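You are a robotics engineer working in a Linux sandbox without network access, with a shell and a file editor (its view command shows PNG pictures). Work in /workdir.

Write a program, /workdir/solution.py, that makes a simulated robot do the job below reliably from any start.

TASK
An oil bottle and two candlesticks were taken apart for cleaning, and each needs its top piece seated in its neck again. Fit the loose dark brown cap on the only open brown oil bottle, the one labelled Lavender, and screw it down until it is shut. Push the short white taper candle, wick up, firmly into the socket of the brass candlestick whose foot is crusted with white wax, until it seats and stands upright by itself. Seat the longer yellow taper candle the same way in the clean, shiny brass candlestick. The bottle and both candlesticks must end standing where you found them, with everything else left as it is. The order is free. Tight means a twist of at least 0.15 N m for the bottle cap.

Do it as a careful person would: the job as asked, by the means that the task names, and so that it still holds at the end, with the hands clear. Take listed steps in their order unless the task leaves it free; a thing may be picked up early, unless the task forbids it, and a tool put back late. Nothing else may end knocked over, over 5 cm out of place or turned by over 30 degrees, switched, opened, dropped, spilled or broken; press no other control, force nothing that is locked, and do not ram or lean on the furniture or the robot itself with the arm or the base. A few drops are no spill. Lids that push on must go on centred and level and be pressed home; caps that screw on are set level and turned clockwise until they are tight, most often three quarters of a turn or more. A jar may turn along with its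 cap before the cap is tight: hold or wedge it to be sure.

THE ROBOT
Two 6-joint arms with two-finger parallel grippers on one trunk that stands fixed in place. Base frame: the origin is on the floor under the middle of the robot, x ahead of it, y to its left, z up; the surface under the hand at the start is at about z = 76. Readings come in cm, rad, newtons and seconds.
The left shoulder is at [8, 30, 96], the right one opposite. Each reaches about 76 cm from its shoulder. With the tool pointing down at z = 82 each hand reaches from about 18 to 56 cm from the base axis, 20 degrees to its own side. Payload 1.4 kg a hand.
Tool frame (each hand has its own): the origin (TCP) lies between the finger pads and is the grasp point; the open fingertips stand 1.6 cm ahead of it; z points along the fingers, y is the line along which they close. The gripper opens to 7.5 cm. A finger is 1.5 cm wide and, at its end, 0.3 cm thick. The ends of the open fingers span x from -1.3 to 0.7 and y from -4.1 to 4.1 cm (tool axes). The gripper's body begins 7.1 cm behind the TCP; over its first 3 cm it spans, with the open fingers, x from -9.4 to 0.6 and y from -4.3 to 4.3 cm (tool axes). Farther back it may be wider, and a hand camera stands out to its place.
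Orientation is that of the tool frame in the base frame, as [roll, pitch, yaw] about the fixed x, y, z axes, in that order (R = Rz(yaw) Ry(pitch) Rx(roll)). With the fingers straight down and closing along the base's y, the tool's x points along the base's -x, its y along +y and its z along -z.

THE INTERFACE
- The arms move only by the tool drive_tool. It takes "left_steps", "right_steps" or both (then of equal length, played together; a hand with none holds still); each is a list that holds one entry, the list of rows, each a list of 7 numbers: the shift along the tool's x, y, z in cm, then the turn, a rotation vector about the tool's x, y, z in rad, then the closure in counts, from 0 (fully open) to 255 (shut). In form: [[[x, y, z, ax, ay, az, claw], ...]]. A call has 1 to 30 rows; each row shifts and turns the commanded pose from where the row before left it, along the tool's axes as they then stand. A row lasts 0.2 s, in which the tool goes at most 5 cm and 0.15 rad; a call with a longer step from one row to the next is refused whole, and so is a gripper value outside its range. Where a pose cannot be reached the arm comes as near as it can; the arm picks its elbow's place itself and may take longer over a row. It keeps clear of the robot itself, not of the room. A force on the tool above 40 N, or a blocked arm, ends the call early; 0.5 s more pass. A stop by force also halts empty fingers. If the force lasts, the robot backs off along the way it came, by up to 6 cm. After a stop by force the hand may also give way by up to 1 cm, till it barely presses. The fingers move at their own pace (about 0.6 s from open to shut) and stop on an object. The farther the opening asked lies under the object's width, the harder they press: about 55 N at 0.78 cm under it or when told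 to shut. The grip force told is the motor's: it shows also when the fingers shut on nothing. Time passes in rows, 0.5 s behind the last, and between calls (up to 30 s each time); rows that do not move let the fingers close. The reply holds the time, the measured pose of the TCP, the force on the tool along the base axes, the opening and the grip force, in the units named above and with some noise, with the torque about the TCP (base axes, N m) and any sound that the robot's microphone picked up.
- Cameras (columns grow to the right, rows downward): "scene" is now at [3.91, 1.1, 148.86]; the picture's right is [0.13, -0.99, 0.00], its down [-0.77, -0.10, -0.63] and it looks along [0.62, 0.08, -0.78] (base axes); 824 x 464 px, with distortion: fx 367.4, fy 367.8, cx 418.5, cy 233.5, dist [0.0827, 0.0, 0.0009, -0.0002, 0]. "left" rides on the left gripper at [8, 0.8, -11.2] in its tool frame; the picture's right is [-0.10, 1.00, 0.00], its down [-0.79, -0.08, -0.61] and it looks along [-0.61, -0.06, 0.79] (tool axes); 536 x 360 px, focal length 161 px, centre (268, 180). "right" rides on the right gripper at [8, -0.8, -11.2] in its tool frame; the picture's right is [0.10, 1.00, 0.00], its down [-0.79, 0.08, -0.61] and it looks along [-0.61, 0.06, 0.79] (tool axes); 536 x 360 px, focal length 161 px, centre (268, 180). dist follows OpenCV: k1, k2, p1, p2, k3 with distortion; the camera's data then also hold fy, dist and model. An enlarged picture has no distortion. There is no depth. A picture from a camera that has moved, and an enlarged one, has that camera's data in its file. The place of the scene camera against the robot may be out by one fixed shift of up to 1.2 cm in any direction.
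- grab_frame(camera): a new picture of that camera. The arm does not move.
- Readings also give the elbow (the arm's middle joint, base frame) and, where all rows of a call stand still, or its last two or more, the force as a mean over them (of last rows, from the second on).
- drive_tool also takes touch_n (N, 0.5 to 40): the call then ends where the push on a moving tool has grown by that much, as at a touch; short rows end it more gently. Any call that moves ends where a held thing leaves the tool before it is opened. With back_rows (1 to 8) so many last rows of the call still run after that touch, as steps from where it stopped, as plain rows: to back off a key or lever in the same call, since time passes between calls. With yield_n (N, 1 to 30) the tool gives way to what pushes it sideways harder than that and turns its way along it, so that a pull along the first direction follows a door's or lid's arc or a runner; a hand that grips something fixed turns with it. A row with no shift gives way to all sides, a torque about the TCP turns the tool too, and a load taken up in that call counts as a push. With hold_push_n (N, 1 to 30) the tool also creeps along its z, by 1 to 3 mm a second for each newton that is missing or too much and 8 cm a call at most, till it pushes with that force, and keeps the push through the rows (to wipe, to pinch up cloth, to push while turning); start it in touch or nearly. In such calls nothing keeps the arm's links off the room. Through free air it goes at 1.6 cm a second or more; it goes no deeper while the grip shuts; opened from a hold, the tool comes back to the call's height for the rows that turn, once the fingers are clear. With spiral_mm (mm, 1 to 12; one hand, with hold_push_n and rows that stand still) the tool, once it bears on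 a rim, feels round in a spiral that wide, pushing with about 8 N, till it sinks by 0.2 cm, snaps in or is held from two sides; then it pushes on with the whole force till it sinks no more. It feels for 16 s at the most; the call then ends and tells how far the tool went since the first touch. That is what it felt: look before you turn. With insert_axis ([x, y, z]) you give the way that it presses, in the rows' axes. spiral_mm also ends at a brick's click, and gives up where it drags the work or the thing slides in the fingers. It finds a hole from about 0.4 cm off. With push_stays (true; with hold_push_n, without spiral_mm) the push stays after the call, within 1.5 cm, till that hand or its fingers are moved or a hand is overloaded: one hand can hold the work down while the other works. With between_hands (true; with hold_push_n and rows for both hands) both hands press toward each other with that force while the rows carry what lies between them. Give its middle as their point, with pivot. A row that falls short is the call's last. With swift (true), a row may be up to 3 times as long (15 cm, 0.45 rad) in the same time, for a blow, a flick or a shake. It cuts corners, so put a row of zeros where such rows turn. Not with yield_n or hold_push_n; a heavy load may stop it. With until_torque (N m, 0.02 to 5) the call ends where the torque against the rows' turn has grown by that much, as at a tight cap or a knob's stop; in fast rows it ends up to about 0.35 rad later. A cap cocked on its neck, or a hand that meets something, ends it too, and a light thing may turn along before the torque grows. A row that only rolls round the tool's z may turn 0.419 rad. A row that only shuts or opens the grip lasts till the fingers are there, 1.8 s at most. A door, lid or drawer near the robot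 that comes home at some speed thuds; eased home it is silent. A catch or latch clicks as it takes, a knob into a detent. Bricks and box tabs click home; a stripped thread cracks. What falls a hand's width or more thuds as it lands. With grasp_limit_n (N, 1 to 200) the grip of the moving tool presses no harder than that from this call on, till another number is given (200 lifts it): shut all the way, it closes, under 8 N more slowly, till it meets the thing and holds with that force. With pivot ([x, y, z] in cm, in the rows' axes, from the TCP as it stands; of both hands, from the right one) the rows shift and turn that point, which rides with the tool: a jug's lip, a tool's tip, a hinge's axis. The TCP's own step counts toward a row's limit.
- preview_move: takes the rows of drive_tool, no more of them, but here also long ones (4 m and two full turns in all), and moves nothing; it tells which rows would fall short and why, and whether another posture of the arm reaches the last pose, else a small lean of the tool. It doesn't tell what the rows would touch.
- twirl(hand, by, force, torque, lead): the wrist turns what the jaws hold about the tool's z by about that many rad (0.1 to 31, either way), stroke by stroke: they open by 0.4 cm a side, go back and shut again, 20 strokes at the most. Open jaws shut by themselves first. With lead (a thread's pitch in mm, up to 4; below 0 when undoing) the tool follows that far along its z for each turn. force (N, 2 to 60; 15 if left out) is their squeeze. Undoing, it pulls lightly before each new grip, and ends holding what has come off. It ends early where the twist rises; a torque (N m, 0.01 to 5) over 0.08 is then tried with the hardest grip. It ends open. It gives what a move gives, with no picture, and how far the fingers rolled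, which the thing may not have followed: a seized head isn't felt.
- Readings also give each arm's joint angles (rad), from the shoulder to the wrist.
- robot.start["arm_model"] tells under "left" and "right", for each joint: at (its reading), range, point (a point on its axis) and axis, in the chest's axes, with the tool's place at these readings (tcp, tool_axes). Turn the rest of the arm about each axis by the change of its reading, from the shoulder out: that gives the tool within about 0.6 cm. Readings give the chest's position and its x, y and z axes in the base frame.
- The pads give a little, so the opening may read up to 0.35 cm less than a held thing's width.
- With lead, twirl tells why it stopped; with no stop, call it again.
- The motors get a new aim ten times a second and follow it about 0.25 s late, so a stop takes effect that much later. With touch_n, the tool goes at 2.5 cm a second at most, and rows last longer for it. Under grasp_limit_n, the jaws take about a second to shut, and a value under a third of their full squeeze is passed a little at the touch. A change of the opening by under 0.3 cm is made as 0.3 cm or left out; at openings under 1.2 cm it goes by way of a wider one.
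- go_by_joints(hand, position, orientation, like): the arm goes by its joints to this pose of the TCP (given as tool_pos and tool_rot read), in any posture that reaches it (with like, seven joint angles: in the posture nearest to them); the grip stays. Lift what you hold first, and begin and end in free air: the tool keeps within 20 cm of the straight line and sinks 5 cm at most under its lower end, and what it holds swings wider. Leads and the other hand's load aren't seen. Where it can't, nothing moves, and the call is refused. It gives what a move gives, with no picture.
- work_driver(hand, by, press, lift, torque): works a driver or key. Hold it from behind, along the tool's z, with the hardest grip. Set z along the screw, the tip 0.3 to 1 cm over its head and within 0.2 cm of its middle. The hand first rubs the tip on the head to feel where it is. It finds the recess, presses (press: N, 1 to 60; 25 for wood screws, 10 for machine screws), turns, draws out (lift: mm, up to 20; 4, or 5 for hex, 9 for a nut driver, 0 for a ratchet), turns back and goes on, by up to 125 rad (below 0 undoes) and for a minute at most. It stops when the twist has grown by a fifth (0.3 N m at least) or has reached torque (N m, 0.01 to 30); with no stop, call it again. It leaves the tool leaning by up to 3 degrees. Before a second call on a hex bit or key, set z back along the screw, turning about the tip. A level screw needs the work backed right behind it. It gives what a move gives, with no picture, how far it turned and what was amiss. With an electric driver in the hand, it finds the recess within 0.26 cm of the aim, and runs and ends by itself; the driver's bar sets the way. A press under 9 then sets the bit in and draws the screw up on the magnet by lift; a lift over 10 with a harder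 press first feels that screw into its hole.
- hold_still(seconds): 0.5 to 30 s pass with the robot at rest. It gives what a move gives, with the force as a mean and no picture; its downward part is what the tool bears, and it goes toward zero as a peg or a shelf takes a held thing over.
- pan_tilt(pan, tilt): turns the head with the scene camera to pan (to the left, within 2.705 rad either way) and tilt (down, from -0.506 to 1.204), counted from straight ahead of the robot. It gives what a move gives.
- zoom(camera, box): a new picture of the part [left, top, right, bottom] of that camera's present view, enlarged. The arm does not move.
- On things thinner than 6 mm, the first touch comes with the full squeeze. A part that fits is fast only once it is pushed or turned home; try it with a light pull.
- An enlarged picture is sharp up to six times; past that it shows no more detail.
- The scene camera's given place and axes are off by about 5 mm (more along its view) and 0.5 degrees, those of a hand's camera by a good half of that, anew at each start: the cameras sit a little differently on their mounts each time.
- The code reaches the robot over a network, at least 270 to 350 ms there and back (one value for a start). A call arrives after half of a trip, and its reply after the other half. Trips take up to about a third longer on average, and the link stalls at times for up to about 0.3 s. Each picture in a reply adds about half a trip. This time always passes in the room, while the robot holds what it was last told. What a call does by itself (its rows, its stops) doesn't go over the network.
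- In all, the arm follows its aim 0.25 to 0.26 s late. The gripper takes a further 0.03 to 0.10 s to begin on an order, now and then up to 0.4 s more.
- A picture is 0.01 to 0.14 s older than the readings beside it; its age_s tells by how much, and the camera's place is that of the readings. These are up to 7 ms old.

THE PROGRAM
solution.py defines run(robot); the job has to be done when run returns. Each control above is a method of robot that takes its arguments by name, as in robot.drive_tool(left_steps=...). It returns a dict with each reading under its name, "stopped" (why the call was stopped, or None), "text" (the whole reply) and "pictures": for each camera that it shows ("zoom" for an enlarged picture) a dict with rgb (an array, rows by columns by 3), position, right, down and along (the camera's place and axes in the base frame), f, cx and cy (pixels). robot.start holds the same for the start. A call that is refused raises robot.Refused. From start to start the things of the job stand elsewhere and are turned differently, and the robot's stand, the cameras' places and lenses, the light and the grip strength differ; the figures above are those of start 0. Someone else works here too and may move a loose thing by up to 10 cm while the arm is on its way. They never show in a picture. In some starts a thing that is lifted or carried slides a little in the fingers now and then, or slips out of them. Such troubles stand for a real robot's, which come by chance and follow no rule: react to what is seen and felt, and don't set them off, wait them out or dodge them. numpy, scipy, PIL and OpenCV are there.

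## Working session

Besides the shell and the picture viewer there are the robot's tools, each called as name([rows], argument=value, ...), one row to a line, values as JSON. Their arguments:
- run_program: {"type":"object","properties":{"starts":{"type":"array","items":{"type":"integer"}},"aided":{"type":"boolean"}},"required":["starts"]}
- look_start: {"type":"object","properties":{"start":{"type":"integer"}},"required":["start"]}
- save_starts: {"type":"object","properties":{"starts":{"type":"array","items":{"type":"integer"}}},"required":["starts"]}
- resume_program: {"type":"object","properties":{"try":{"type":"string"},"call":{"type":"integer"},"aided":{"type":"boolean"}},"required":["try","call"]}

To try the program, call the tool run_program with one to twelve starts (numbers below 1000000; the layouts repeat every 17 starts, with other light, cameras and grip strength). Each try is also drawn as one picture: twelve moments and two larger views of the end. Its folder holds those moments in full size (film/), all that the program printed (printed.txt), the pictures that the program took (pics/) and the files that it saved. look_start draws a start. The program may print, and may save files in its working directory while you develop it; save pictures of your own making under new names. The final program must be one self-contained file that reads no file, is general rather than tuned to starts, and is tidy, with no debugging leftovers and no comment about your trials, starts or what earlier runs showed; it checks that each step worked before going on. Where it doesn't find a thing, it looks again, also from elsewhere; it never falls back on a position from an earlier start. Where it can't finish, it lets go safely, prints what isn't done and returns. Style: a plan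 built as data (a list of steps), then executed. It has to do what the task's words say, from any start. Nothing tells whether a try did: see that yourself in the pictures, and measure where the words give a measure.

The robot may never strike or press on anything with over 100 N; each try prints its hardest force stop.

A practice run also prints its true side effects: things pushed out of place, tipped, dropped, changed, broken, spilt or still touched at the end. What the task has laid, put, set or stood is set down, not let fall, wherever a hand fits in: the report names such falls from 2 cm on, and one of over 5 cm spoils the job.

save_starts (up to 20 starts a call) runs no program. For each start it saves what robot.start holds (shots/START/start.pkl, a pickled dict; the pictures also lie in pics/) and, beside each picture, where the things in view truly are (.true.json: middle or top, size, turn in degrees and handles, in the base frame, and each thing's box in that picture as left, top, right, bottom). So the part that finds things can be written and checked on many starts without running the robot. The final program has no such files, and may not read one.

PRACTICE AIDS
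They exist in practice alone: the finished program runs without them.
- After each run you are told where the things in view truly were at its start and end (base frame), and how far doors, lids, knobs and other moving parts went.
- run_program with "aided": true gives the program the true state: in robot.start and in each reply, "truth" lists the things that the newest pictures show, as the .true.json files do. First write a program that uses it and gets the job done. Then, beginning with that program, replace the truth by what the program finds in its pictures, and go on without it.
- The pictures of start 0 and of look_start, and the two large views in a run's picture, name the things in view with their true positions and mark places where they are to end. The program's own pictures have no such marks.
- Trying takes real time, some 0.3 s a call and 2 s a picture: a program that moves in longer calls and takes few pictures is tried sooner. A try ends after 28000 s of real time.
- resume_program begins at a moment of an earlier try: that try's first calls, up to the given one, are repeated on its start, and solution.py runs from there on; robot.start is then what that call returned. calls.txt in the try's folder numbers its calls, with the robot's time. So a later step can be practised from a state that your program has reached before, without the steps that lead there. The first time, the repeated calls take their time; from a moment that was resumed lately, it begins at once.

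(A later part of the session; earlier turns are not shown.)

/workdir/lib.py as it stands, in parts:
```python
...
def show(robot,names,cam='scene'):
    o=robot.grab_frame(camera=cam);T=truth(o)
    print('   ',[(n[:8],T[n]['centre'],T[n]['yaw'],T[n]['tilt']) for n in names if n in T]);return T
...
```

run_program(starts=[0,7], aided=true)

```text
start 0: the program ran to its end; ended at 798 s after 494 calls; force stops 0; side effects: lavender oil broken; spilled 24 ml or g; white taper is still touched; yellow taper is still touched; something was spilt; picture: runs/022_start0/film.png
truly, at the start (base frame, cm): lavender oil bottle middle [42.3, 12.9, 80.0], turned 140.0 degrees; white taper candle middle [40.7, 35.0, 77.0], turned -90.0 degrees; waxy candlestick socket top [56.0, 27.0, 89.6], turned -89.0 degrees; yellow taper candle middle [38.5, -16.0, 77.0], turned -90.0 degrees; brass candlestick socket top [56.0, -8.0, 89.6], turned -97.0 degrees; bottle cap middle [39.0, 18.0, 77.1], turned -90.0 degrees; waxy candlestick middle [56.0, 27.0, 83.9], turned -90.0 degrees; trust card middle [62.0, -32.6, 76.9], its own corners [[54.8, -27.9, 76.8], [55.0, -37.5, 76.8], [69.2, -37.3, 76.9], [69.0, -27.6, 76.9]], 100% lying open; moss card middle [62.0, -32.5, 76.8], its own corners [[54.8, -27.8, 76.8], [55.0, -37.5, 76.8], [69.2, -37.2, 76.8], [69.0, -27.5, 76.8]], 100% lying open; frost card middle [62.0, -32.5, 76.3], its own corners [[54.8, -27.7, 76.2], [55.0, -37.4, 76.2], [69.2, -37.2, 76.2], [69.0, -27.5, 76.2]], 100% lying open; brass candlestick middle [56.0, -8.0, 83.9], turned -90.0 degrees; marbled listen card middle [62.5, -46.5, 76.1], its own corners [[54.9, -42.4, 76.0], [55.9, -52.1, 76.0], [70.1, -50.6, 76.0], [69.1, -40.9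, 76.0]], 100% lying open; shelter card middle [61.4, 51.1, 76.2], its own corners [[54.0, 55.5, 76.1], [54.6, 45.8, 76.1], [68.8, 46.7, 76.1], [68.2, 56.4, 76.1]], 100% lying open; purple stone middle [62.5, 51.0, 77.0], turned 145.0 degrees; marbled begin card middle [61.4, 5.9, 76.1], its own corners [[55.5, 12.1, 76.0], [53.4, 2.6, 76.0], [67.3, -0.4, 76.0], [69.3, 9.1, 76.1]], 100% lying open; marbled breathe card middle [64.4, 7.3, 76.0], its own corners [[56.7, 11.1, 76.0], [58.1, 1.5, 76.0], [72.1, 3.5, 76.0], [70.7, 13.1, 76.0]], 100% lying open
truly, at the end (base frame, cm): lavender oil bottle middle [750.9, -2092.5, -5996.9], turned -24.0 degrees; white taper candle middle [26.2, 54.5, 97.0], turned 146.0 degrees; waxy candlestick socket top [56.0, 27.0, 89.6], turned -89.0 degrees; yellow taper candle middle [28.0, -55.3, 98.5], turned -112.0 degrees; brass candlestick socket top [56.0, -8.0, 89.6], turned -97.0 degrees; shelter card middle [61.4, 51.1, 76.2], its own corners [[54.0, 55.5, 76.1], [54.6, 45.8, 76.1], [68.8, 46.7, 76.1], [68.2, 56.4, 76.1]], 100% lying open; rain card middle [61.5, 50.9, 76.1], its own corners [[54.1, 55.3, 76.1], [54.7, 45.6, 76.1], [68.9, 46.6, 76.1], [68.2, 56.3, 76.1]], 100% lying open; purple stone middle [62.5, 51.0, 77.0], turned 145.0 degrees; marbled listen card middle [62.5, -46.5, 76.1], its own corners [[54.9, -42.4, 76.0], [55.9, -52.1, 76.0], [70.1, -50.6, 76.0], [69.1, -40.9, 76.0]], 100% lying open; renewal card middle [61.9, 64.9, 76.2], its own corners [[55.2, 70.3, 76.1], [54.5, 60.6, 76.1], [68.6, 59.5, 76.1], [69.4, 69.2, 76.1]], 100% lying open; pink stone middle [63.0, 65.0, 77.0], turned -74.0 degrees; waxy candlestick middle [56.0, 27.0, 83.9], turned -90.0 degrees
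truly, parts that move: lighter trigger slides from 0 (shut) to 9 (open) mm: -0 at the start, -0 to -0 on the way, -0 at the end
[57.84 27.9  83.9 ] moved [-0.01 -0.05  0.  ] lean [-0.04 -0.3 ] turned 0.2 | true [56.0, 27.0, 83.9] y-90 t0
   #492 shiny candles 0.65 mid [57.5  -7.39 83.9 ] moved [-0.04 -0.06  0.  ] lean [-0.07 -0.12] turned 0.1 | true [56.0, -8.0, 83.9] y-90 t0
   #493 cap           0.60 mid [50.09  8.14 77.1 ] moved [-0.12 -0.06 -0.  ] lean [-0.06 -0.04] turned 0.1 | true [48.9, 7.4, 77.1] y-148 t180
Not done: capping the oil bottle, seating the white candle, seating the yellow candle
calls 494 pics 379

start 7: the program ran to its end; ended at 657 s after 370 calls; force stops 0; side effects: lavender oil/cap on the floor; lavender oil broken; spilled 24 ml or g; yellow taper is still touched; something was spilt; picture: runs/022_start7/film.png
truly, at the start (base frame, cm): lavender oil bottle middle [60.1, 8.3, 80.0], turned -8.0 degrees; white taper candle middle [50.7, 30.0, 77.0], turned -90.0 degrees; waxy candlestick socket top [66.0, 22.0, 89.6], turned -89.0 degrees; yellow taper candle middle [48.5, -21.0, 77.0], turned -90.0 degrees; brass candlestick socket top [66.0, -13.0, 89.6], turned -97.0 degrees; bottle cap middle [49.0, 13.0, 77.1], turned -90.0 degrees; waxy candlestick middle [66.0, 22.0, 83.9], turned -90.0 degrees; brass candlestick middle [66.0, -13.0, 83.9], turned -90.0 degrees; trust card middle [72.0, -37.6, 76.9], its own corners [[64.8, -32.9, 76.8], [65.0, -42.5, 76.8], [79.2, -42.3, 76.9], [79.0, -32.6, 76.9]], 100% lying open; shelter card middle [71.4, 46.1, 76.2], its own corners [[64.0, 50.5, 76.1], [64.6, 40.8, 76.1], [78.8, 41.7, 76.1], [78.2, 51.4, 76.1]], 100% lying open; purple stone middle [72.5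, 46.0, 77.0], turned 145.0 degrees; marbled listen card middle [72.5, -51.5, 76.1], its own corners [[64.9, -47.4, 76.0], [65.9, -57.1, 76.0], [80.1, -55.6, 76.0], [79.1, -45.9, 76.0]], 100% lying open; marbled begin card middle [71.4, 0.9, 76.1], its own corners [[65.5, 7.1, 76.0], [63.4, -2.4, 76.0], [77.3, -5.4, 76.0], [79.3, 4.1, 76.1]], 100% lying open
truly, at the end (base frame, cm): lavender oil bottle middle [762.3, -2098.0, -5998.8], turned -137.0 degrees; white taper candle middle [66.1, 22.0, 93.8], turned 35.0 degrees; waxy candlestick socket top [66.1, 22.0, 89.6], turned -89.0 degrees; yellow taper candle middle [28.5, -54.8, 98.1], turned 45.0 degrees; brass candlestick socket top [66.0, -13.0, 89.6], turned -97.0 degrees
truly, parts that move: lighter trigger slides from 0 (shut) to 9 (open) mm: -0 at the start, -0 to -0 on the way, -0 at the end
9.98  6.21 80.  ] moved [-0.3  -0.17 -0.  ] lean [-0.03  0.09] turned 0.1 | true [762.3, -2098.0, -5998.8] y-137 t72
   #368 oil bottle    0.22 mid [ 69.98 -13.13  80.  ] moved [ 0.33 -0.13  0.  ] lean [-0.03 -0.05] turned 0.0 | true [762.3, -2098.0, -5998.8] y-137 t72
   #369 oil bottle    0.13 mid [64.92 -5.94 80.  ] moved [-0.   -1.59  0.  ] lean [ 0.01 -0.03] turned 0.0 | true [762.3, -2098.0, -5998.8] y-137 t72
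Not done: capping the oil bottle, seating the yellow candle
calls 370 pics 230
```

```bash
cd /workdir && cut -c1-190 runs/022_start0/printed.txt | head -75
```

```text
-- survey call 0 t 0.0
   #6 waxy candlest 0.65 mid [57.5  -7.39 83.9 ] moved [-0.05 -0.06  0.  ] lean [-0.11 -0.14] turned 0.1 | true [56.0, 27.0, 83.9] y-90 t0
   #7 waxy candlest 0.75 mid [57.83 27.9  83.9 ] moved [-0.02 -0.05  0.  ] lean [-0.05 -0.3 ] turned 0.2 | true [56.0, 27.0, 83.9] y-90 t0
   #8 oil bottle    0.58 mid [43.76 13.68 80.  ] moved [-0.1  -0.07  0.  ] lean [0.11 0.05] turned 0.1 | true [42.3, 12.9, 80.0] y140 t0
   #9 cap           0.79 mid [40.56 18.89 77.1 ] moved [-0.05 -0.06  0.  ] lean [0.02 0.02] turned 0.0 | true [39.0, 18.0, 77.1] y-90 t0
   #10 white candle  0.62 mid [42.38 36.   77.05] moved [-0.23 -0.07 -0.  ] lean [2.72 0.02] turned 2.9 | true [40.7, 35.0, 77.0] y-90 t91
   #10 white candle  0.79 mid [42.29 35.98 77.05] moved [-0.32 -0.09  0.  ] lean [-179.69   -0.06] turned 0.5 | true [40.7, 35.0, 77.0] y-90 t91
   #11 yellow candle 0.49 mid [ 39.55 -15.26  77.05] moved [-0.79  0.   -0.  ] lean [-1.72  0.01] turned 2.1 | true [38.5, -16.0, 77.0] y-90 t91
   #11 yellow candle 0.58 mid [ 39.68 -15.25  77.05] moved [-0.66  0.    0.  ] lean [179.65  -0.08] turned 0.7 | true [38.5, -16.0, 77.0] y-90 t91
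capping the oil bottle: lift the bottle
-- lift_bottle call 11 t 7.2
   #14 oil bottle    0.72 mid [42.55 12.55 80.13] moved [-1.21 -1.12  0.13] lean [1.55 0.08] turned 1.4 | true [42.3, 12.9, 80.0] y140 t0
   #16 oil bottle    0.67 mid [42.55 12.62 80.13] moved [-0.01  0.07 -0.01] lean [1.3  0.31] turned 0.3 | true [42.3, 12.9, 80.0] y140 t0
   grip left [42.53 12.77 84.03] 1.82
capping the oil bottle: hand it over
-- hand_over call 19 t 39.9
   #24 oil bottle    0.62 mid [33.85 16.74 91.73] moved [-1.41  0.23  0.76] lean [-1.16 -3.28] turned 3.4 | true [35.0, 16.7, 90.9] y137 t1
   #26 oil bottle    0.67 mid [33.97 16.82 91.63] moved [ 0.12  0.07 -0.1 ] lean [-1.66 -3.29] turned 0.5 | true [34.9, 16.7, 90.9] y137 t1
   grip right [33.88 16.37 88.92] 3.28
capping the oil bottle: lift the cap
-- lift_cap call 30 t 63.2
   #34 cap           0.79 mid [39.61 17.79 76.91] moved [-0.95 -1.11 -0.19] lean [ 0.38 -0.16] turned 0.4 | true [39.0, 18.0, 77.1] y-90 t0
   #36 cap           0.80 mid [39.55 17.8  77.03] moved [-0.07  0.01  0.12] lean [0.35 0.31] turned 0.5 | true [39.0, 18.0, 77.1] y-90 t0
   grip left [39.24 17.91 77.91] 2.59
capping the oil bottle: fit the cap
-- fit_cap call 39 t 83.1
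   #44 cap           0.55 mid [34.49 16.86 97.92] moved [-0.19  0.05  0.13] lean [-11.69   5.55] turned 1.7 | true [34.0, 17.1, 97.8] y-100 t14
   #44 oil bottle    0.38 mid [36.68 15.77 89.49] moved [ 1.45 -0.49 -0.63] lean [2.57 5.06] turned 4.3 | true [36.3, 16.0, 89.4] y137 t4
capping the oil bottle: the oil bottle is not seen where it was
-- recover call 44 t 96.3
-- survey call 44 t 96.3
   #48 shiny candles 0.67 mid [57.5  -7.39 83.9 ] moved [-0.05 -0.06  0.  ] lean [-0.11 -0.13] turned 0.1 | true [56.0, -8.0, 83.9] y-90 t0
   #49 shiny candles 0.17 mid [53.6  -3.96 83.9 ] moved [ 1.97 -0.36  0.  ] lean [0.08 0.02] turned 0.1 | true [56.0, -8.0, 83.9] y-90 t0
   #50 waxy candlest 0.13 mid [20.48 40.57 83.9 ] moved [-0.56 -1.24 -0.  ] lean [-0.07  0.01] turned 0.0 | true [56.0, 27.0, 83.9] y-90 t0
   #51 shiny candles 0.10 mid [58.03  9.88 83.9 ] moved [-1.15 -0.15 -0.  ] lean [-0.03 -0.06] turned 0.0 | true [56.0, -8.0, 83.9] y-90 t0
   #52 waxy candlest 0.12 mid [69.24 11.06 83.9 ] moved [-0.92 -0.22 -0.  ] lean [-0.02  0.14] turned 0.1 | true [56.0, 27.0, 83.9] y-90 t0
   #53 white candle  0.62 mid [42.38 36.   77.05] moved [-0.22 -0.07 -0.  ] lean [2.69 0.02] turned 2.9 | true [40.7, 35.0, 77.0] y-90 t91
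   #53 white candle  0.79 mid [42.29 35.99 77.05] moved [-0.32 -0.08  0.  ] lean [-179.67   -0.05] turned 0.5 | true [40.7, 35.0, 77.0] y-90 t91
   #54 yellow candle 0.24 mid [ 54.43 -43.53  77.05] moved [-0.09 -0.42  0.  ] lean [93.23 -0.03] turned 0.8 | true [38.5, -16.0, 77.0] y-90 t91
   #54 yellow candle 0.19 mid [ 54.52 -43.16  77.05] moved [ 0.   -0.05  0.  ] lean [-87.41   0.06] turned 0.2 | true [38.5, -16.0, 77.0] y-90 t91
   #55 yellow candle 0.25 mid [ 62.49 -41.59  77.05] moved [-0.08 -0.08  0.  ] lean [6.5  0.04] turned 0.2 | true [38.5, -16.0, 77.0] y-90 t91
   #55 yellow candle 0.24 mid [ 62.33 -41.61  77.05] moved [-0.24 -0.1  -0.  ] lean [-175.01   -0.04] turned 1.7 | true [38.5, -16.0, 77.0] y-90 t91
   #56 yellow candle 0.32 mid [24.62 -5.91 77.05] moved [ 0.08 -0.13  0.  ] lean [90.85 -0.  ] turned 0.7 | true [38.5, -16.0, 77.0] y-90 t91
   #56 yellow candle 0.29 mid [24.62 -5.89 77.05] moved [ 0.08 -0.12  0.  ] lean [-90.48  -0.  ] turned 0.7 | true [38.5, -16.0, 77.0] y-90 t91
   #57 yellow candle 0.29 mid [24.22 18.59 77.05] moved [-0.05 -1.2  -0.  ] lean [88.99  0.01] turned 0.1 | true [38.5, -16.0, 77.0] y-90 t91
   #57 yellow candle 0.28 mid [24.81 19.38 77.05] moved [ 0.54 -0.4   0.  ] lean [-91.04  -0.01] turned 0.1 | true [38.5, -16.0, 77.0] y-90 t91
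   #61 shiny candles 0.67 mid [57.25 -7.13 83.9 ] moved [-0.07 -0.09  0.  ] lean [-0.04 -0.15] turned 0.0 | true [56.0, -8.0, 83.9] y-90 t0
   #62 waxy candlest 0.16 mid [63.93 19.04 83.9 ] moved [-0.3  -0.11 -0.  ] lean [-0.03 -0.02] turned 0.1 | true [56.0, 27.0, 83.9] y-90 t0
   #63 shiny candles 0.14 mid [53.55 -3.24 83.9 ] moved [ 1.96 -0.32  0.  ] lean [ 0.08 -0.01] turned 0.1 | true [56.0, -8.0, 83.9] y-90 t0
   #64 shiny candles 0.07 mid [65.06  7.54 83.9 ] moved [-0.23 -0.   -0.  ] lean [-0.01  0.06] turned 0.0 | true [56.0, -8.0, 83.9] y-90 t0
   #65 shiny candles 0.69 mid [57.24 -7.14 83.9 ] moved [ 3.06 -0.79  0.  ] lean [ 0.02 -0.07] turned 0.1 | true [56.0, -8.0, 83.9] y-90 t0
   #66 yellow candle 0.23 mid [ 54.22 -43.22  77.05] moved [-0.13  0.68 -0.  ] lean [93.33 -0.06] turned 0.6 | true [38.5, -16.0, 77.0] y-90 t91
   #66 yellow candle 0.18 mid [ 54.19 -43.77  77.05] moved [-0.16  0.14 -0.  ] lean [-83.83   0.07] turned 3.5 | true [38.5, -16.0, 77.0] y-90 t91
   #67 yellow candle 0.44 mid [24.85 32.39 77.05] moved [-0.23 -0.13 -0.  ] lean [89.09 -0.  ] turned 0.7 | true [38.5, -16.0, 77.0] y-90 t91
   #67 yellow candle 0.42 mid [24.88 32.22 77.05] moved [-0.2 -0.3 -0. ] lean [-91.02  -0.  ] turned 0.8 | true [38.5, -16.0, 77.0] y-90 t91
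   #68 yellow candle 0.20 mid [70.12 17.56 77.05] moved [0.19 1.74 0.  ] lean [102.88  -0.05] turned 2.7 | true [38.5, -16.0, 77.0] y-90 t91
   #68 yellow candle 0.21 mid [70.5  15.75 77.05] moved [ 0.57 -0.07  0.  ] lean [-78.98   0.02] turned 0.8 | true [38.5, -16.0, 77.0] y-90 t91
   #69 yellow candle 0.25 mid [ 62.24 -41.3   77.05] moved [-0.08 -0.08  0.  ] lean [6.63 0.05] turned 0.2 | true [38.5, -16.0, 77.0] y-90 t91
   #69 yellow candle 0.23 mid [ 62.09 -41.31  77.05] moved [-0.23 -0.09 -0.  ] lean [-174.9    -0.05] turned 1.8 | true [38.5, -16.0, 77.0] y-90 t91
   #73 yellow candle 0.45 mid [24.34 29.53 77.05] moved [-0.06  0.18  0.  ] lean [88.97  0.01] turned 0.5 | true [38.5, -16.0, 77.0] y-90 t91
   #73 yellow candle 0.46 mid [24.24 29.39 77.05] moved [-0.16  0.04  0.  ] lean [-91.05  -0.01] turned 0.5 | true [38.5, -16.0, 77.0] y-90 t91
capping the oil bottle: fit the cap
-- fit_cap call 73 t 134.9
   #76 cap           0.59 mid [34.7  16.95 97.94] moved [-0.02  0.02  0.04] lean [-11.35   6.93] turned 0.1 | true [34.2, 17.1, 97.7] y-100 t14
   #76 oil bottle    0.37 mid [36.6  15.98 89.59] moved [ 1.34 -0.43 -0.59] lean [2.81 4.57] turned 4.1 | true [36.3, 16.2, 89.4] y137 t4
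capping the oil bottle: the oil bottle is not seen where it was
-- recover call 76 t 145.5
-- survey call 76 t 145.5
   #80 shiny candles 0.66 mid [57.51 -7.41 83.9 ] moved [-0.05 -0.07  0.  ] lean [-0.13 -0.02] turned 0.1 | true [56.0, -8.0, 83.9] y-90 t0
   #81 waxy candlest 0.17 mid [53.55 -3.94 83.9 ] moved [ 1.63 -0.51  0.  ] lean [0.01 0.04] turned 0.1 | true [56.0, 27.0, 83.9] y-90 t0
   #82 shiny candles 0.09 mid [22.17 44.91 83.9 ] moved [-0.07 -0.34 -0.  ] lean [-0.   -0.01] turned 0.0 | true [56.0, -8.0, 83.9] y-90 t0
   #83 shiny candles 0.10 mid [58.02  9.88 83.9 ] moved [-1.18 -0.12 -0.  ] lean [-0.06 -0.05] turned 0.1 | true [56.0, -8.0, 83.9] y-90 t0
   #84 shiny candles 0.08 mid [45.33 34.49 83.9 ] moved [ 0.03 -0.02  0.  ] lean [ 0.05 -0.05] turned 0.1 | true [56.0, -8.0, 83.9] y-90 t0
   #85 white candle  0.63 mid [42.39 36.   77.05] moved [-0.23 -0.06 -0.  ] lean [2.73 0.02] turned 3.0 | true [40.7, 35.0, 77.0] y-90 t91
   #85 white candle  0.80 mid [42.29 35.98 77.05] moved [-0.33 -0.08  0.  ] lean [-179.7    -0.06] turned 0.6 | true [40.7, 35.0, 77.0] y-90 t91
```

```bash
cd /workdir && cut -c1-190 runs/022_start7/printed.txt | sed -n 10,75p
```

```text
capping the oil bottle: lift the bottle
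-- lift_bottle call 11 t 7.3
   #14 oil bottle    0.79 mid [59.89  7.51 80.44] moved [-0.46 -1.15  0.44] lean [0.16 1.44] turned 1.4 | true [60.1, 8.3, 80.0] y-8 t0
   #16 oil bottle    0.76 mid [59.9   7.45 80.28] moved [ 0.01 -0.07 -0.16] lean [-0.04  1.6 ] turned 0.3 | true [60.1, 8.3, 80.0] y-8 t0
   grip left [60.09  7.83 84.53] 1.82
capping the oil bottle: hand it over
-- hand_over call 19 t 39.4
   #24 oil bottle    0.66 mid [33.85 17.57 92.84] moved [-1.31  1.15  2.07] lean [-1.75 -3.58] turned 4.0 | true [35.3, 17.1, 90.9] y-14 t2
   #26 oil bottle    0.73 mid [33.76 17.8  92.72] moved [-0.09  0.23 -0.11] lean [-2.04 -4.51] turned 1.0 | true [35.3, 17.1, 90.9] y-14 t2
   grip right [33.74 17.57 90.22] 3.28
capping the oil bottle: lift the cap
-- lift_cap call 30 t 63.8
   #34 cap           0.88 mid [49.29 12.41 76.94] moved [-0.16 -1.   -0.16] lean [-0.05  0.27] turned 0.3 | true [49.0, 13.0, 77.1] y-90 t0
   #36 cap           0.87 mid [49.09 12.18 77.02] moved [-0.2  -0.23  0.08] lean [-0.01  1.05] turned 0.8 | true [49.0, 13.0, 77.1] y-90 t0
   grip left [49.1  12.34 77.83] 2.59
capping the oil bottle: fit the cap
-- fit_cap call 39 t 83.1
   #44 cap           0.70 mid [34.63 16.68 98.02] moved [-0.24 -0.13  0.15] lean [-11.68   7.94] turned 0.8 | true [34.5, 17.2, 97.9] y-97 t13
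   #44 oil bottle    0.47 mid [36.73 14.98 88.93] moved [ 1.26 -1.38 -1.43] lean [3.75 5.33] turned 5.1 | true [36.8, 15.5, 88.6] y-15 t6
   #46 cap           0.71 mid [36.31 15.98 94.62] moved [ 0.02 -0.02 -0.01] lean [-8.25 11.32] turned 0.2 | true [36.2, 16.5, 94.5] y-97 t13
   #46 oil bottle    0.57 mid [36.72 14.98 88.88] moved [-0.   -0.   -0.04] lean [4.05 5.69] turned 0.5 | true [36.8, 15.5, 88.6] y-15 t6
   contact left [37.53 15.55 93.39] off [ 0.29 -0.15  0.33] other [35.35 15.62 87.04] [37.3, 15.8, 92.8] y-96 t6 [36.8, 15.3, 87.7] y-15 t7
   #50 cap           0.72 mid [36.69 16.06 95.93] moved [ 0.03  0.02 -0.02] lean [-8.24 12.18] turned 0.4 | true [36.6, 16.6, 95.8] y-97 t14
   #50 oil bottle    0.59 mid [36.93 14.73 88.22] moved [ 0.17 -0.13 -0.11] lean [4.91 6.27] turned 0.4 | true [36.8, 15.4, 88.0] y-15 t6
   #52 cap           0.73 mid [36.71 15.78 94.12] moved [-0.03 -0.01  0.02] lean [-7.62 12.67] turned 0.5 | true [36.7, 16.5, 94.0] y-96 t14
   #52 oil bottle    0.65 mid [36.76 14.65 88.23] moved [-0.17 -0.09  0.  ] lean [4.64 6.57] turned 0.4 | true [36.8, 15.4, 88.1] y-15 t6
   #54 cap           0.69 mid [36.58 15.72 94.17] moved [-0.    0.02  0.01] lean [-8.15 12.5 ] turned 0.2 | true [36.5, 16.3, 94.0] y-97 t14
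   #54 oil bottle    0.60 mid [36.77 14.73 88.33] moved [0.   0.06 0.09] lean [4.66 6.5 ] turned 0.1 | true [36.8, 15.4, 88.1] y-15 t6
   contact left [37.64 15.41 92.96] off [ 0.31 -0.07  0.49] other [35.56 15.44 86.67] [37.4, 15.7, 92.4] y-96 t7 [37.1, 15.1, 87.3] y-16 t8
   #57 cap           0.26 mid [37.25 15.17 92.42] moved [0.03 0.15 0.39] lean [5.16 7.63] turned 1.3 | true [37.1, 16.0, 92.5] y-100 t28
capping the oil bottle: the cap is not seen where it was
-- recover call 57 t 121.4
-- survey call 59 t 125.7
   #64 waxy candlest 0.74 mid [66.35 22.32 83.9 ] moved [-0.06 -0.08 -0.  ] lean [ 0.19 -0.07] turned 0.1 | true [66.0, 22.0, 83.9] y-90 t0
   #65 shiny candles 0.64 mid [ 66.25 -12.57  83.9 ] moved [-0.07 -0.09 -0.  ] lean [0.19 0.05] turned 0.2 | true [66.0, -13.0, 83.9] y-90 t0
   #66 white candle  0.69 mid [51.33 30.36 77.05] moved [-0.06 -0.06  0.  ] lean [2.1  0.03] turned 2.0 | true [50.7, 30.0, 77.0] y-90 t91
   #66 white candle  0.90 mid [51.1  30.34 77.05] moved [-0.29 -0.08  0.  ] lean [-179.91   -0.14] turned 0.1 | true [50.7, 30.0, 77.0] y-90 t91
   #67 yellow candle 0.19 mid [ 63.46 -48.53  77.05] moved [-0.06 -0.3  -0.  ] lean [92.5   0.01] turned 0.3 | true [48.5, -21.0, 77.0] y-90 t91
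   #67 yellow candle 0.20 mid [ 63.43 -48.25  77.05] moved [-0.09 -0.01 -0.  ] lean [-88.17  -0.03] turned 0.4 | true [48.5, -21.0, 77.0] y-90 t91
   #68 yellow candle 0.13 mid [64.32 47.83 77.05] moved [-0.26  0.7   0.  ] lean [92.94  0.06] turned 6.5 | true [48.5, -21.0, 77.0] y-90 t91
   #68 yellow candle 0.16 mid [64.97 47.39 77.05] moved [0.39 0.27 0.  ] lean [-86.25  -0.06] turned 5.7 | true [48.5, -21.0, 77.0] y-90 t91
   #69 yellow candle 0.23 mid [ 63.69 -36.26  77.05] moved [-0.05 -0.08  0.  ] lean [90.26 -0.01] turned 0.2 | true [48.5, -21.0, 77.0] y-90 t91
   #69 yellow candle 0.20 mid [ 63.72 -35.62  77.05] moved [-0.02  0.56 -0.  ] lean [-88.98   0.02] turned 1.0 | true [48.5, -21.0, 77.0] y-90 t91
   #70 yellow candle 0.22 mid [ 62.2  -14.33  77.05] moved [ 0.61 -0.12  0.  ] lean [87.21 -0.09] turned 6.7 | true [48.5, -21.0, 77.0] y-90 t91
   #70 yellow candle 0.20 mid [ 62.37 -14.32  77.05] moved [ 0.77 -0.11  0.  ] lean [-88.88   0.15] turned 10.6 | true [48.5, -21.0, 77.0] y-90 t91
   #74 yellow candle 0.22 mid [ 62.4  -14.36  77.05] moved [ 0.88 -0.06  0.  ] lean [90.51 -0.14] turned 9.6 | true [48.5, -21.0, 77.0] y-90 t91
   #74 yellow candle 0.22 mid [ 62.09 -14.33  77.05] moved [ 0.58 -0.03  0.  ] lean [-91.08   0.12] turned 8.0 | true [48.5, -21.0, 77.0] y-90 t91
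   #75 yellow candle 0.16 mid [64.68 47.55 77.05] moved [ 0.34 -0.43 -0.  ] lean [97.33  0.04] turned 0.3 | true [48.5, -21.0, 77.0] y-90 t91
   #75 yellow candle 0.17 mid [64.78 47.54 77.05] moved [ 0.45 -0.44  0.  ] lean [-86.14  -0.11] turned 3.1 | true [48.5, -21.0, 77.0] y-90 t91
   #76 yellow candle 0.19 mid [ 63.47 -49.43  77.05] moved [-0.09  0.05 -0.  ] lean [92.84 -0.05] turned 1.2 | true [48.5, -21.0, 77.0] y-90 t91
   #76 yellow candle 0.21 mid [ 63.29 -49.36  77.05] moved [-0.27  0.12 -0.  ] lean [-83.45   0.1 ] turned 4.9 | true [48.5, -21.0, 77.0] y-90 t91
   #77 yellow candle 0.23 mid [ 63.66 -35.81  77.05] moved [-0.05  0.53 -0.  ] lean [90.47 -0.01] turned 0.1 | true [48.5, -21.0, 77.0] y-90 t91
   #77 yellow candle 0.20 mid [ 63.7  -35.81  77.05] moved [-0.01  0.53 -0.  ] lean [-88.82   0.02] turned 0.8 | true [48.5, -21.0, 77.0] y-90 t91
   #81 yellow candle 0.28 mid [ 20.01 -16.58  77.05] moved [-0.04  1.58 -0.  ] lean [90.54  0.  ] turned 0.0 | true [48.5, -21.0, 77.0] y-90 t91
   #81 yellow candle 0.28 mid [ 20.01 -16.61  77.05] moved [-0.04  1.55 -0.  ] lean [-90.76  -0.02] turned 1.3 | true [48.5, -21.0, 77.0] y-90 t91
   #82 yellow candle 0.17 mid [ 63.39 -50.1   77.05] moved [-0.18 -1.83  0.  ] lean [96.34 -0.03] turned 4.3 | true [48.5, -21.0, 77.0] y-90 t91
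   #82 yellow candle 0.18 mid [ 63.53 -48.31  77.05] moved [-0.04 -0.05 -0.  ] lean [-88.54  -0.02] turned 0.6 | true [48.5, -21.0, 77.0] y-90 t91
   #83 yellow candle 0.15 mid [65.17 47.3  77.05] moved [0.47 0.13 0.  ] lean [96.8   0.04] turned 3.3 | true [48.5, -21.0, 77.0] y-90 t91
   #83 yellow candle 0.16 mid [65.11 47.64 77.05] moved [0.41 0.48 0.  ] lean [-86.39  -0.06] turned 6.4 | true [48.5, -21.0, 77.0] y-90 t91
   #84 yellow candle 0.20 mid [ 62.53 -14.36  77.05] moved [ 1.21 -0.07  0.  ] lean [90.39 -0.14] turned 5.5 | true [48.5, -21.0, 77.0] y-90 t91
   #84 yellow candle 0.19 mid [ 62.53 -14.34  77.05] moved [ 1.21 -0.05  0.  ] lean [-91.2    0.12] turned 3.9 | true [48.5, -21.0, 77.0] y-90 t91
capping the oil bottle: screw it tight
-- screw_cap call 84 t 157.4
   #86 cap           0.23 mid [36.66 16.11 93.09] moved [-0.43  0.87  0.86] lean [6.54 6.67] turned 2.2 | true [36.9, 16.3, 92.7] y-98 t27
capping the oil bottle: the cap is not seen where it was
-- recover call 86 t 171.0
```

```bash
cd /workdir && cat > show.sh <<'EOF'
#!/bin/bash
# show.sh run [from-pattern] : log without the survey lines
awk '/^-- /{s=($2=="survey")} !(s && /^   #/) && !/^(capping|seating).*: (lift|hand|fit|screw|take|put|lay|seat)/' /workdir/runs/$1/printed.txt | sed -n "/${2:-.}/,\$p" | cut -c1-185 | grep -v '^ *$' | head -${3:-70}
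EOF
chmod +x show.sh; ./show.sh 022_start7 turn_candle 62; echo; ./show.sh 022_start0 seat_candle 14
```

```text
-- turn_candle call 200 t 390.1
   ! 202 None ['heard: thud, thud']
   #204 white candle  0.71 mid [50.93 29.45 76.91] moved [-0.16 -0.88 -0.14] lean [-178.    -0.6] turned 2.0 | true [50.7, 30.0, 77.0] y-90 t91
   #206 white candle  0.72 mid [50.91 29.42 76.81] moved [-0.02 -0.03 -0.1 ] lean [-177.84   -1.06] turned 0.5 | true [50.7, 30.0, 77.0] y-90 t91
   grip left [50.97 29.44 77.59] 1.84
   contact left [49.22 30.24 77.58] off [-0.05 -0.09  0.09] other [ 26.56 -54.39  97.78] [36.6, 16.4, 92.9] y-94 t25 [28.9, -55.4, 97.7] y-136 t70
-- lift_candle call 213 t 432.6
   #217 white candle  0.65 mid [48.74 30.77 76.91] moved [-0.47  0.46  0.11] lean [83.46 -2.34] turned 1.7 | true [48.5, 30.6, 77.0] y172 t91
   #219 white candle  0.72 mid [48.8  30.56 76.89] moved [ 0.06 -0.21 -0.02] lean [83.03 -2.98] turned 0.8 | true [48.5, 30.6, 77.0] y172 t91
   grip left [48.78 31.08 77.77] 1.81
-- seat_candle call 222 t 451.5
   #225 white candle  0.41 mid [66.94 22.08 97.81] moved [ 0.02 -0.28 -0.12] lean [11.64 -1.01] turned 1.0 | true [66.8, 22.5, 97.7] y35 t11
   #225 waxy candlest 0.80 mid [66.15 21.   84.36] moved [-0.18 -1.32  0.46] lean [0.25 2.2 ] turned 2.3 | true [66.0, 22.0, 83.9] y-90 t0
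   #227 white candle  0.43 mid [66.65 21.35 97.23] moved [-0.02 -0.01 -0.14] lean [11.83  0.66] turned 0.3 | true [66.5, 22.1, 97.0] y35 t12
   #227 waxy candlest 0.77 mid [66.19 20.71 84.43] moved [ 0.03 -0.28  0.06] lean [0.15 2.24] turned 0.1 | true [66.0, 22.0, 83.9] y-90 t0
   #229 white candle  0.42 mid [66.69 21.08 97.46] moved [ 0.09 -0.06  0.36] lean [12.59  0.72] turned 0.1 | true [66.5, 21.8, 97.1] y35 t12
   #229 waxy candlest 0.76 mid [66.18 20.78 84.32] moved [-0.01  0.07 -0.1 ] lean [0.09 2.04] turned 0.2 | true [66.0, 22.0, 83.9] y-90 t0
   #231 white candle  0.45 mid [66.6  21.4  96.87] moved [ 0.01  0.03 -0.03] lean [12.28  0.35] turned 0.3 | true [66.3, 21.8, 96.4] y35 t12
   #231 waxy candlest 0.65 mid [66.26 21.01 84.38] moved [0.08 0.23 0.06] lean [0.36 2.55] turned 0.6 | true [66.0, 22.0, 83.9] y-90 t0
   contact left [65.32 21.89 95.71] off [-0.06 -0.14  0.11] other [ 26.57 -54.46  97.96] [36.6, 16.4, 92.9] y-94 t25 [28.9, -55.5, 97.9] y-136 t70
   contact left [65.35 21.88 94.63] off [-0.03 -0.11  0.13] other [ 26.56 -54.47  97.95] [36.6, 16.4, 92.9] y-94 t25 [28.9, -55.5, 97.9] y-136 t70
   pressed [65.35 21.85 94.69] [66.1, 22.0, 93.9] y35 t0 [66.1, 22.0, 83.9] y-90 t0
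seating the yellow candle: the yellow candle was not found
-- recover call 237 t 482.9
-- survey call 237 t 482.9
-- turn_candle call 244 t 488.8
   ! 245 None ['heard: crash']
   #247 yellow candle 0.91 mid [ 48.6  -20.41  77.17] moved [-0.17  0.09  0.12] lean [-177.56   -2.78] turned 3.6 | true [48.5, -21.0, 77.0] y-90 t91
   #249 yellow candle 0.86 mid [ 48.31 -20.26  77.01] moved [-0.29  0.16 -0.17] lean [-177.57   -3.57] turned 0.8 | true [48.5, -21.0, 77.0] y-90 t91
   grip right [ 48.33 -20.29  77.74] 1.82
   contact right [ 49.43 -20.33  78.31] off [0.16 0.18 0.67] other [26.65 54.59 98.28] [36.6, 16.4, 92.9] y-94 t25 [762.3, -2098.0, -5998.8] y-137 t72
-- lift_candle call 256 t 523.4
   #260 yellow candle 0.78 mid [ 49.36 -20.74  77.12] moved [-0.04 -0.39 -0.46] lean [-84.98  -1.33] turned 1.9 | true [49.0, -20.9, 77.0] y3 t91
   #262 yellow candle 0.52 mid [ 49.05 -20.27  77.07] moved [-0.31  0.47 -0.04] lean [-84.8   -0.24] turned 1.1 | true [49.0, -20.9, 77.0] y3 t91
   grip right [ 49.03 -18.47  77.81] 1.86
-- seat_candle call 265 t 543.4
   #268 yellow candle 0.31 mid [ 66.95 -12.11 100.53] moved [-0.15  0.37  0.04] lean [11.87  3.53] turned 0.2 | true [67.5, -12.7, 99.2] y115 t15
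seating the yellow candle: the yellow candle is not seen where it was
-- recover call 268 t 552.5
-- survey call 268 t 552.5
-- seat_candle call 291 t 567.7
   #294 yellow candle 0.34 mid [ 67.06 -11.91 100.51] moved [-0.2   0.35  0.02] lean [11.27  2.56] turned 0.7 | true [67.7, -12.6, 99.2] y115 t15
seating the yellow candle: the yellow candle is not seen where it was
-- recover call 294 t 577.7
-- survey call 294 t 577.7
-- seat_candle call 317 t 594.5
   #320 yellow candle 0.30 mid [ 67.05 -12.05 100.67] moved [-0.16  0.33  0.04] lean [11.59  2.44] turned 1.0 | true [67.7, -12.8, 99.3] y115 t15
seating the yellow candle: the yellow candle is not seen where it was
-- recover call 320 t 604.7
-- survey call 320 t 604.7
-- seat_candle call 343 t 621.1
   #346 yellow candle 0.32 mid [ 67.04 -11.81 100.62] moved [-0.16  0.34  0.04] lean [11.49  3.38] turned 0.1 | true [67.6, -12.6, 99.2] y116 t15
seating the yellow candle: the yellow candle is not seen where it was
-- recover call 346 t 631.4
-- survey call 346 t 631.4
Not done: capping the oil bottle, seating the yellow candle
calls 370 pics 230

-- seat_candle call 332 t 570.9
   #335 white candle  0.41 mid [57.93 -7.   98.03] moved [0.29 0.37 0.09] lean [ 9.96 -8.21] turned 0.8 | true [57.5, -6.9, 97.6] y64 t13
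   #335 waxy candlest 0.77 mid [56.32 -8.37 84.47] moved [-0.92 -1.21  0.57] lean [0.66 1.17] turned 1.3 | true [56.0, 27.0, 83.9] y-90 t0
   #337 white candle  0.43 mid [56.62 -8.52 96.72] moved [-0.01 -0.02 -0.03] lean [10.91 -5.96] turned 0.1 | true [56.4, -8.2, 96.2] y64 t12
   #337 waxy candlest 0.62 mid [56.16 -8.61 84.5 ] moved [-0.16 -0.24  0.03] lean [0.54 1.18] turned 0.1 | true [56.0, 27.0, 83.9] y-90 t0
   #339 white candle  0.41 mid [56.47 -8.67 96.91] moved [ 0.   -0.01 -0.  ] lean [11.1  -6.65] turned 0.4 | true [56.2, -8.3, 96.4] y64 t12
   #339 waxy candlest 0.66 mid [56.15 -8.63 84.51] moved [-0.   -0.03  0.01] lean [0.73 1.19] turned 0.2 | true [56.0, 27.0, 83.9] y-90 t0
   #341 white candle  0.38 mid [56.59 -8.72 96.96] moved [ 0.03  0.   -0.08] lean [10.91 -5.68] turned 0.2 | true [56.2, -8.5, 96.5] y64 t12
seating the white candle: the white candle is not seen where it was
-- recover call 341 t 588.3
-- survey call 341 t 588.3
-- seat_candle call 367 t 611.9
seating the white candle: the waxy candlestick was not found
-- recover call 367 t 611.9
```

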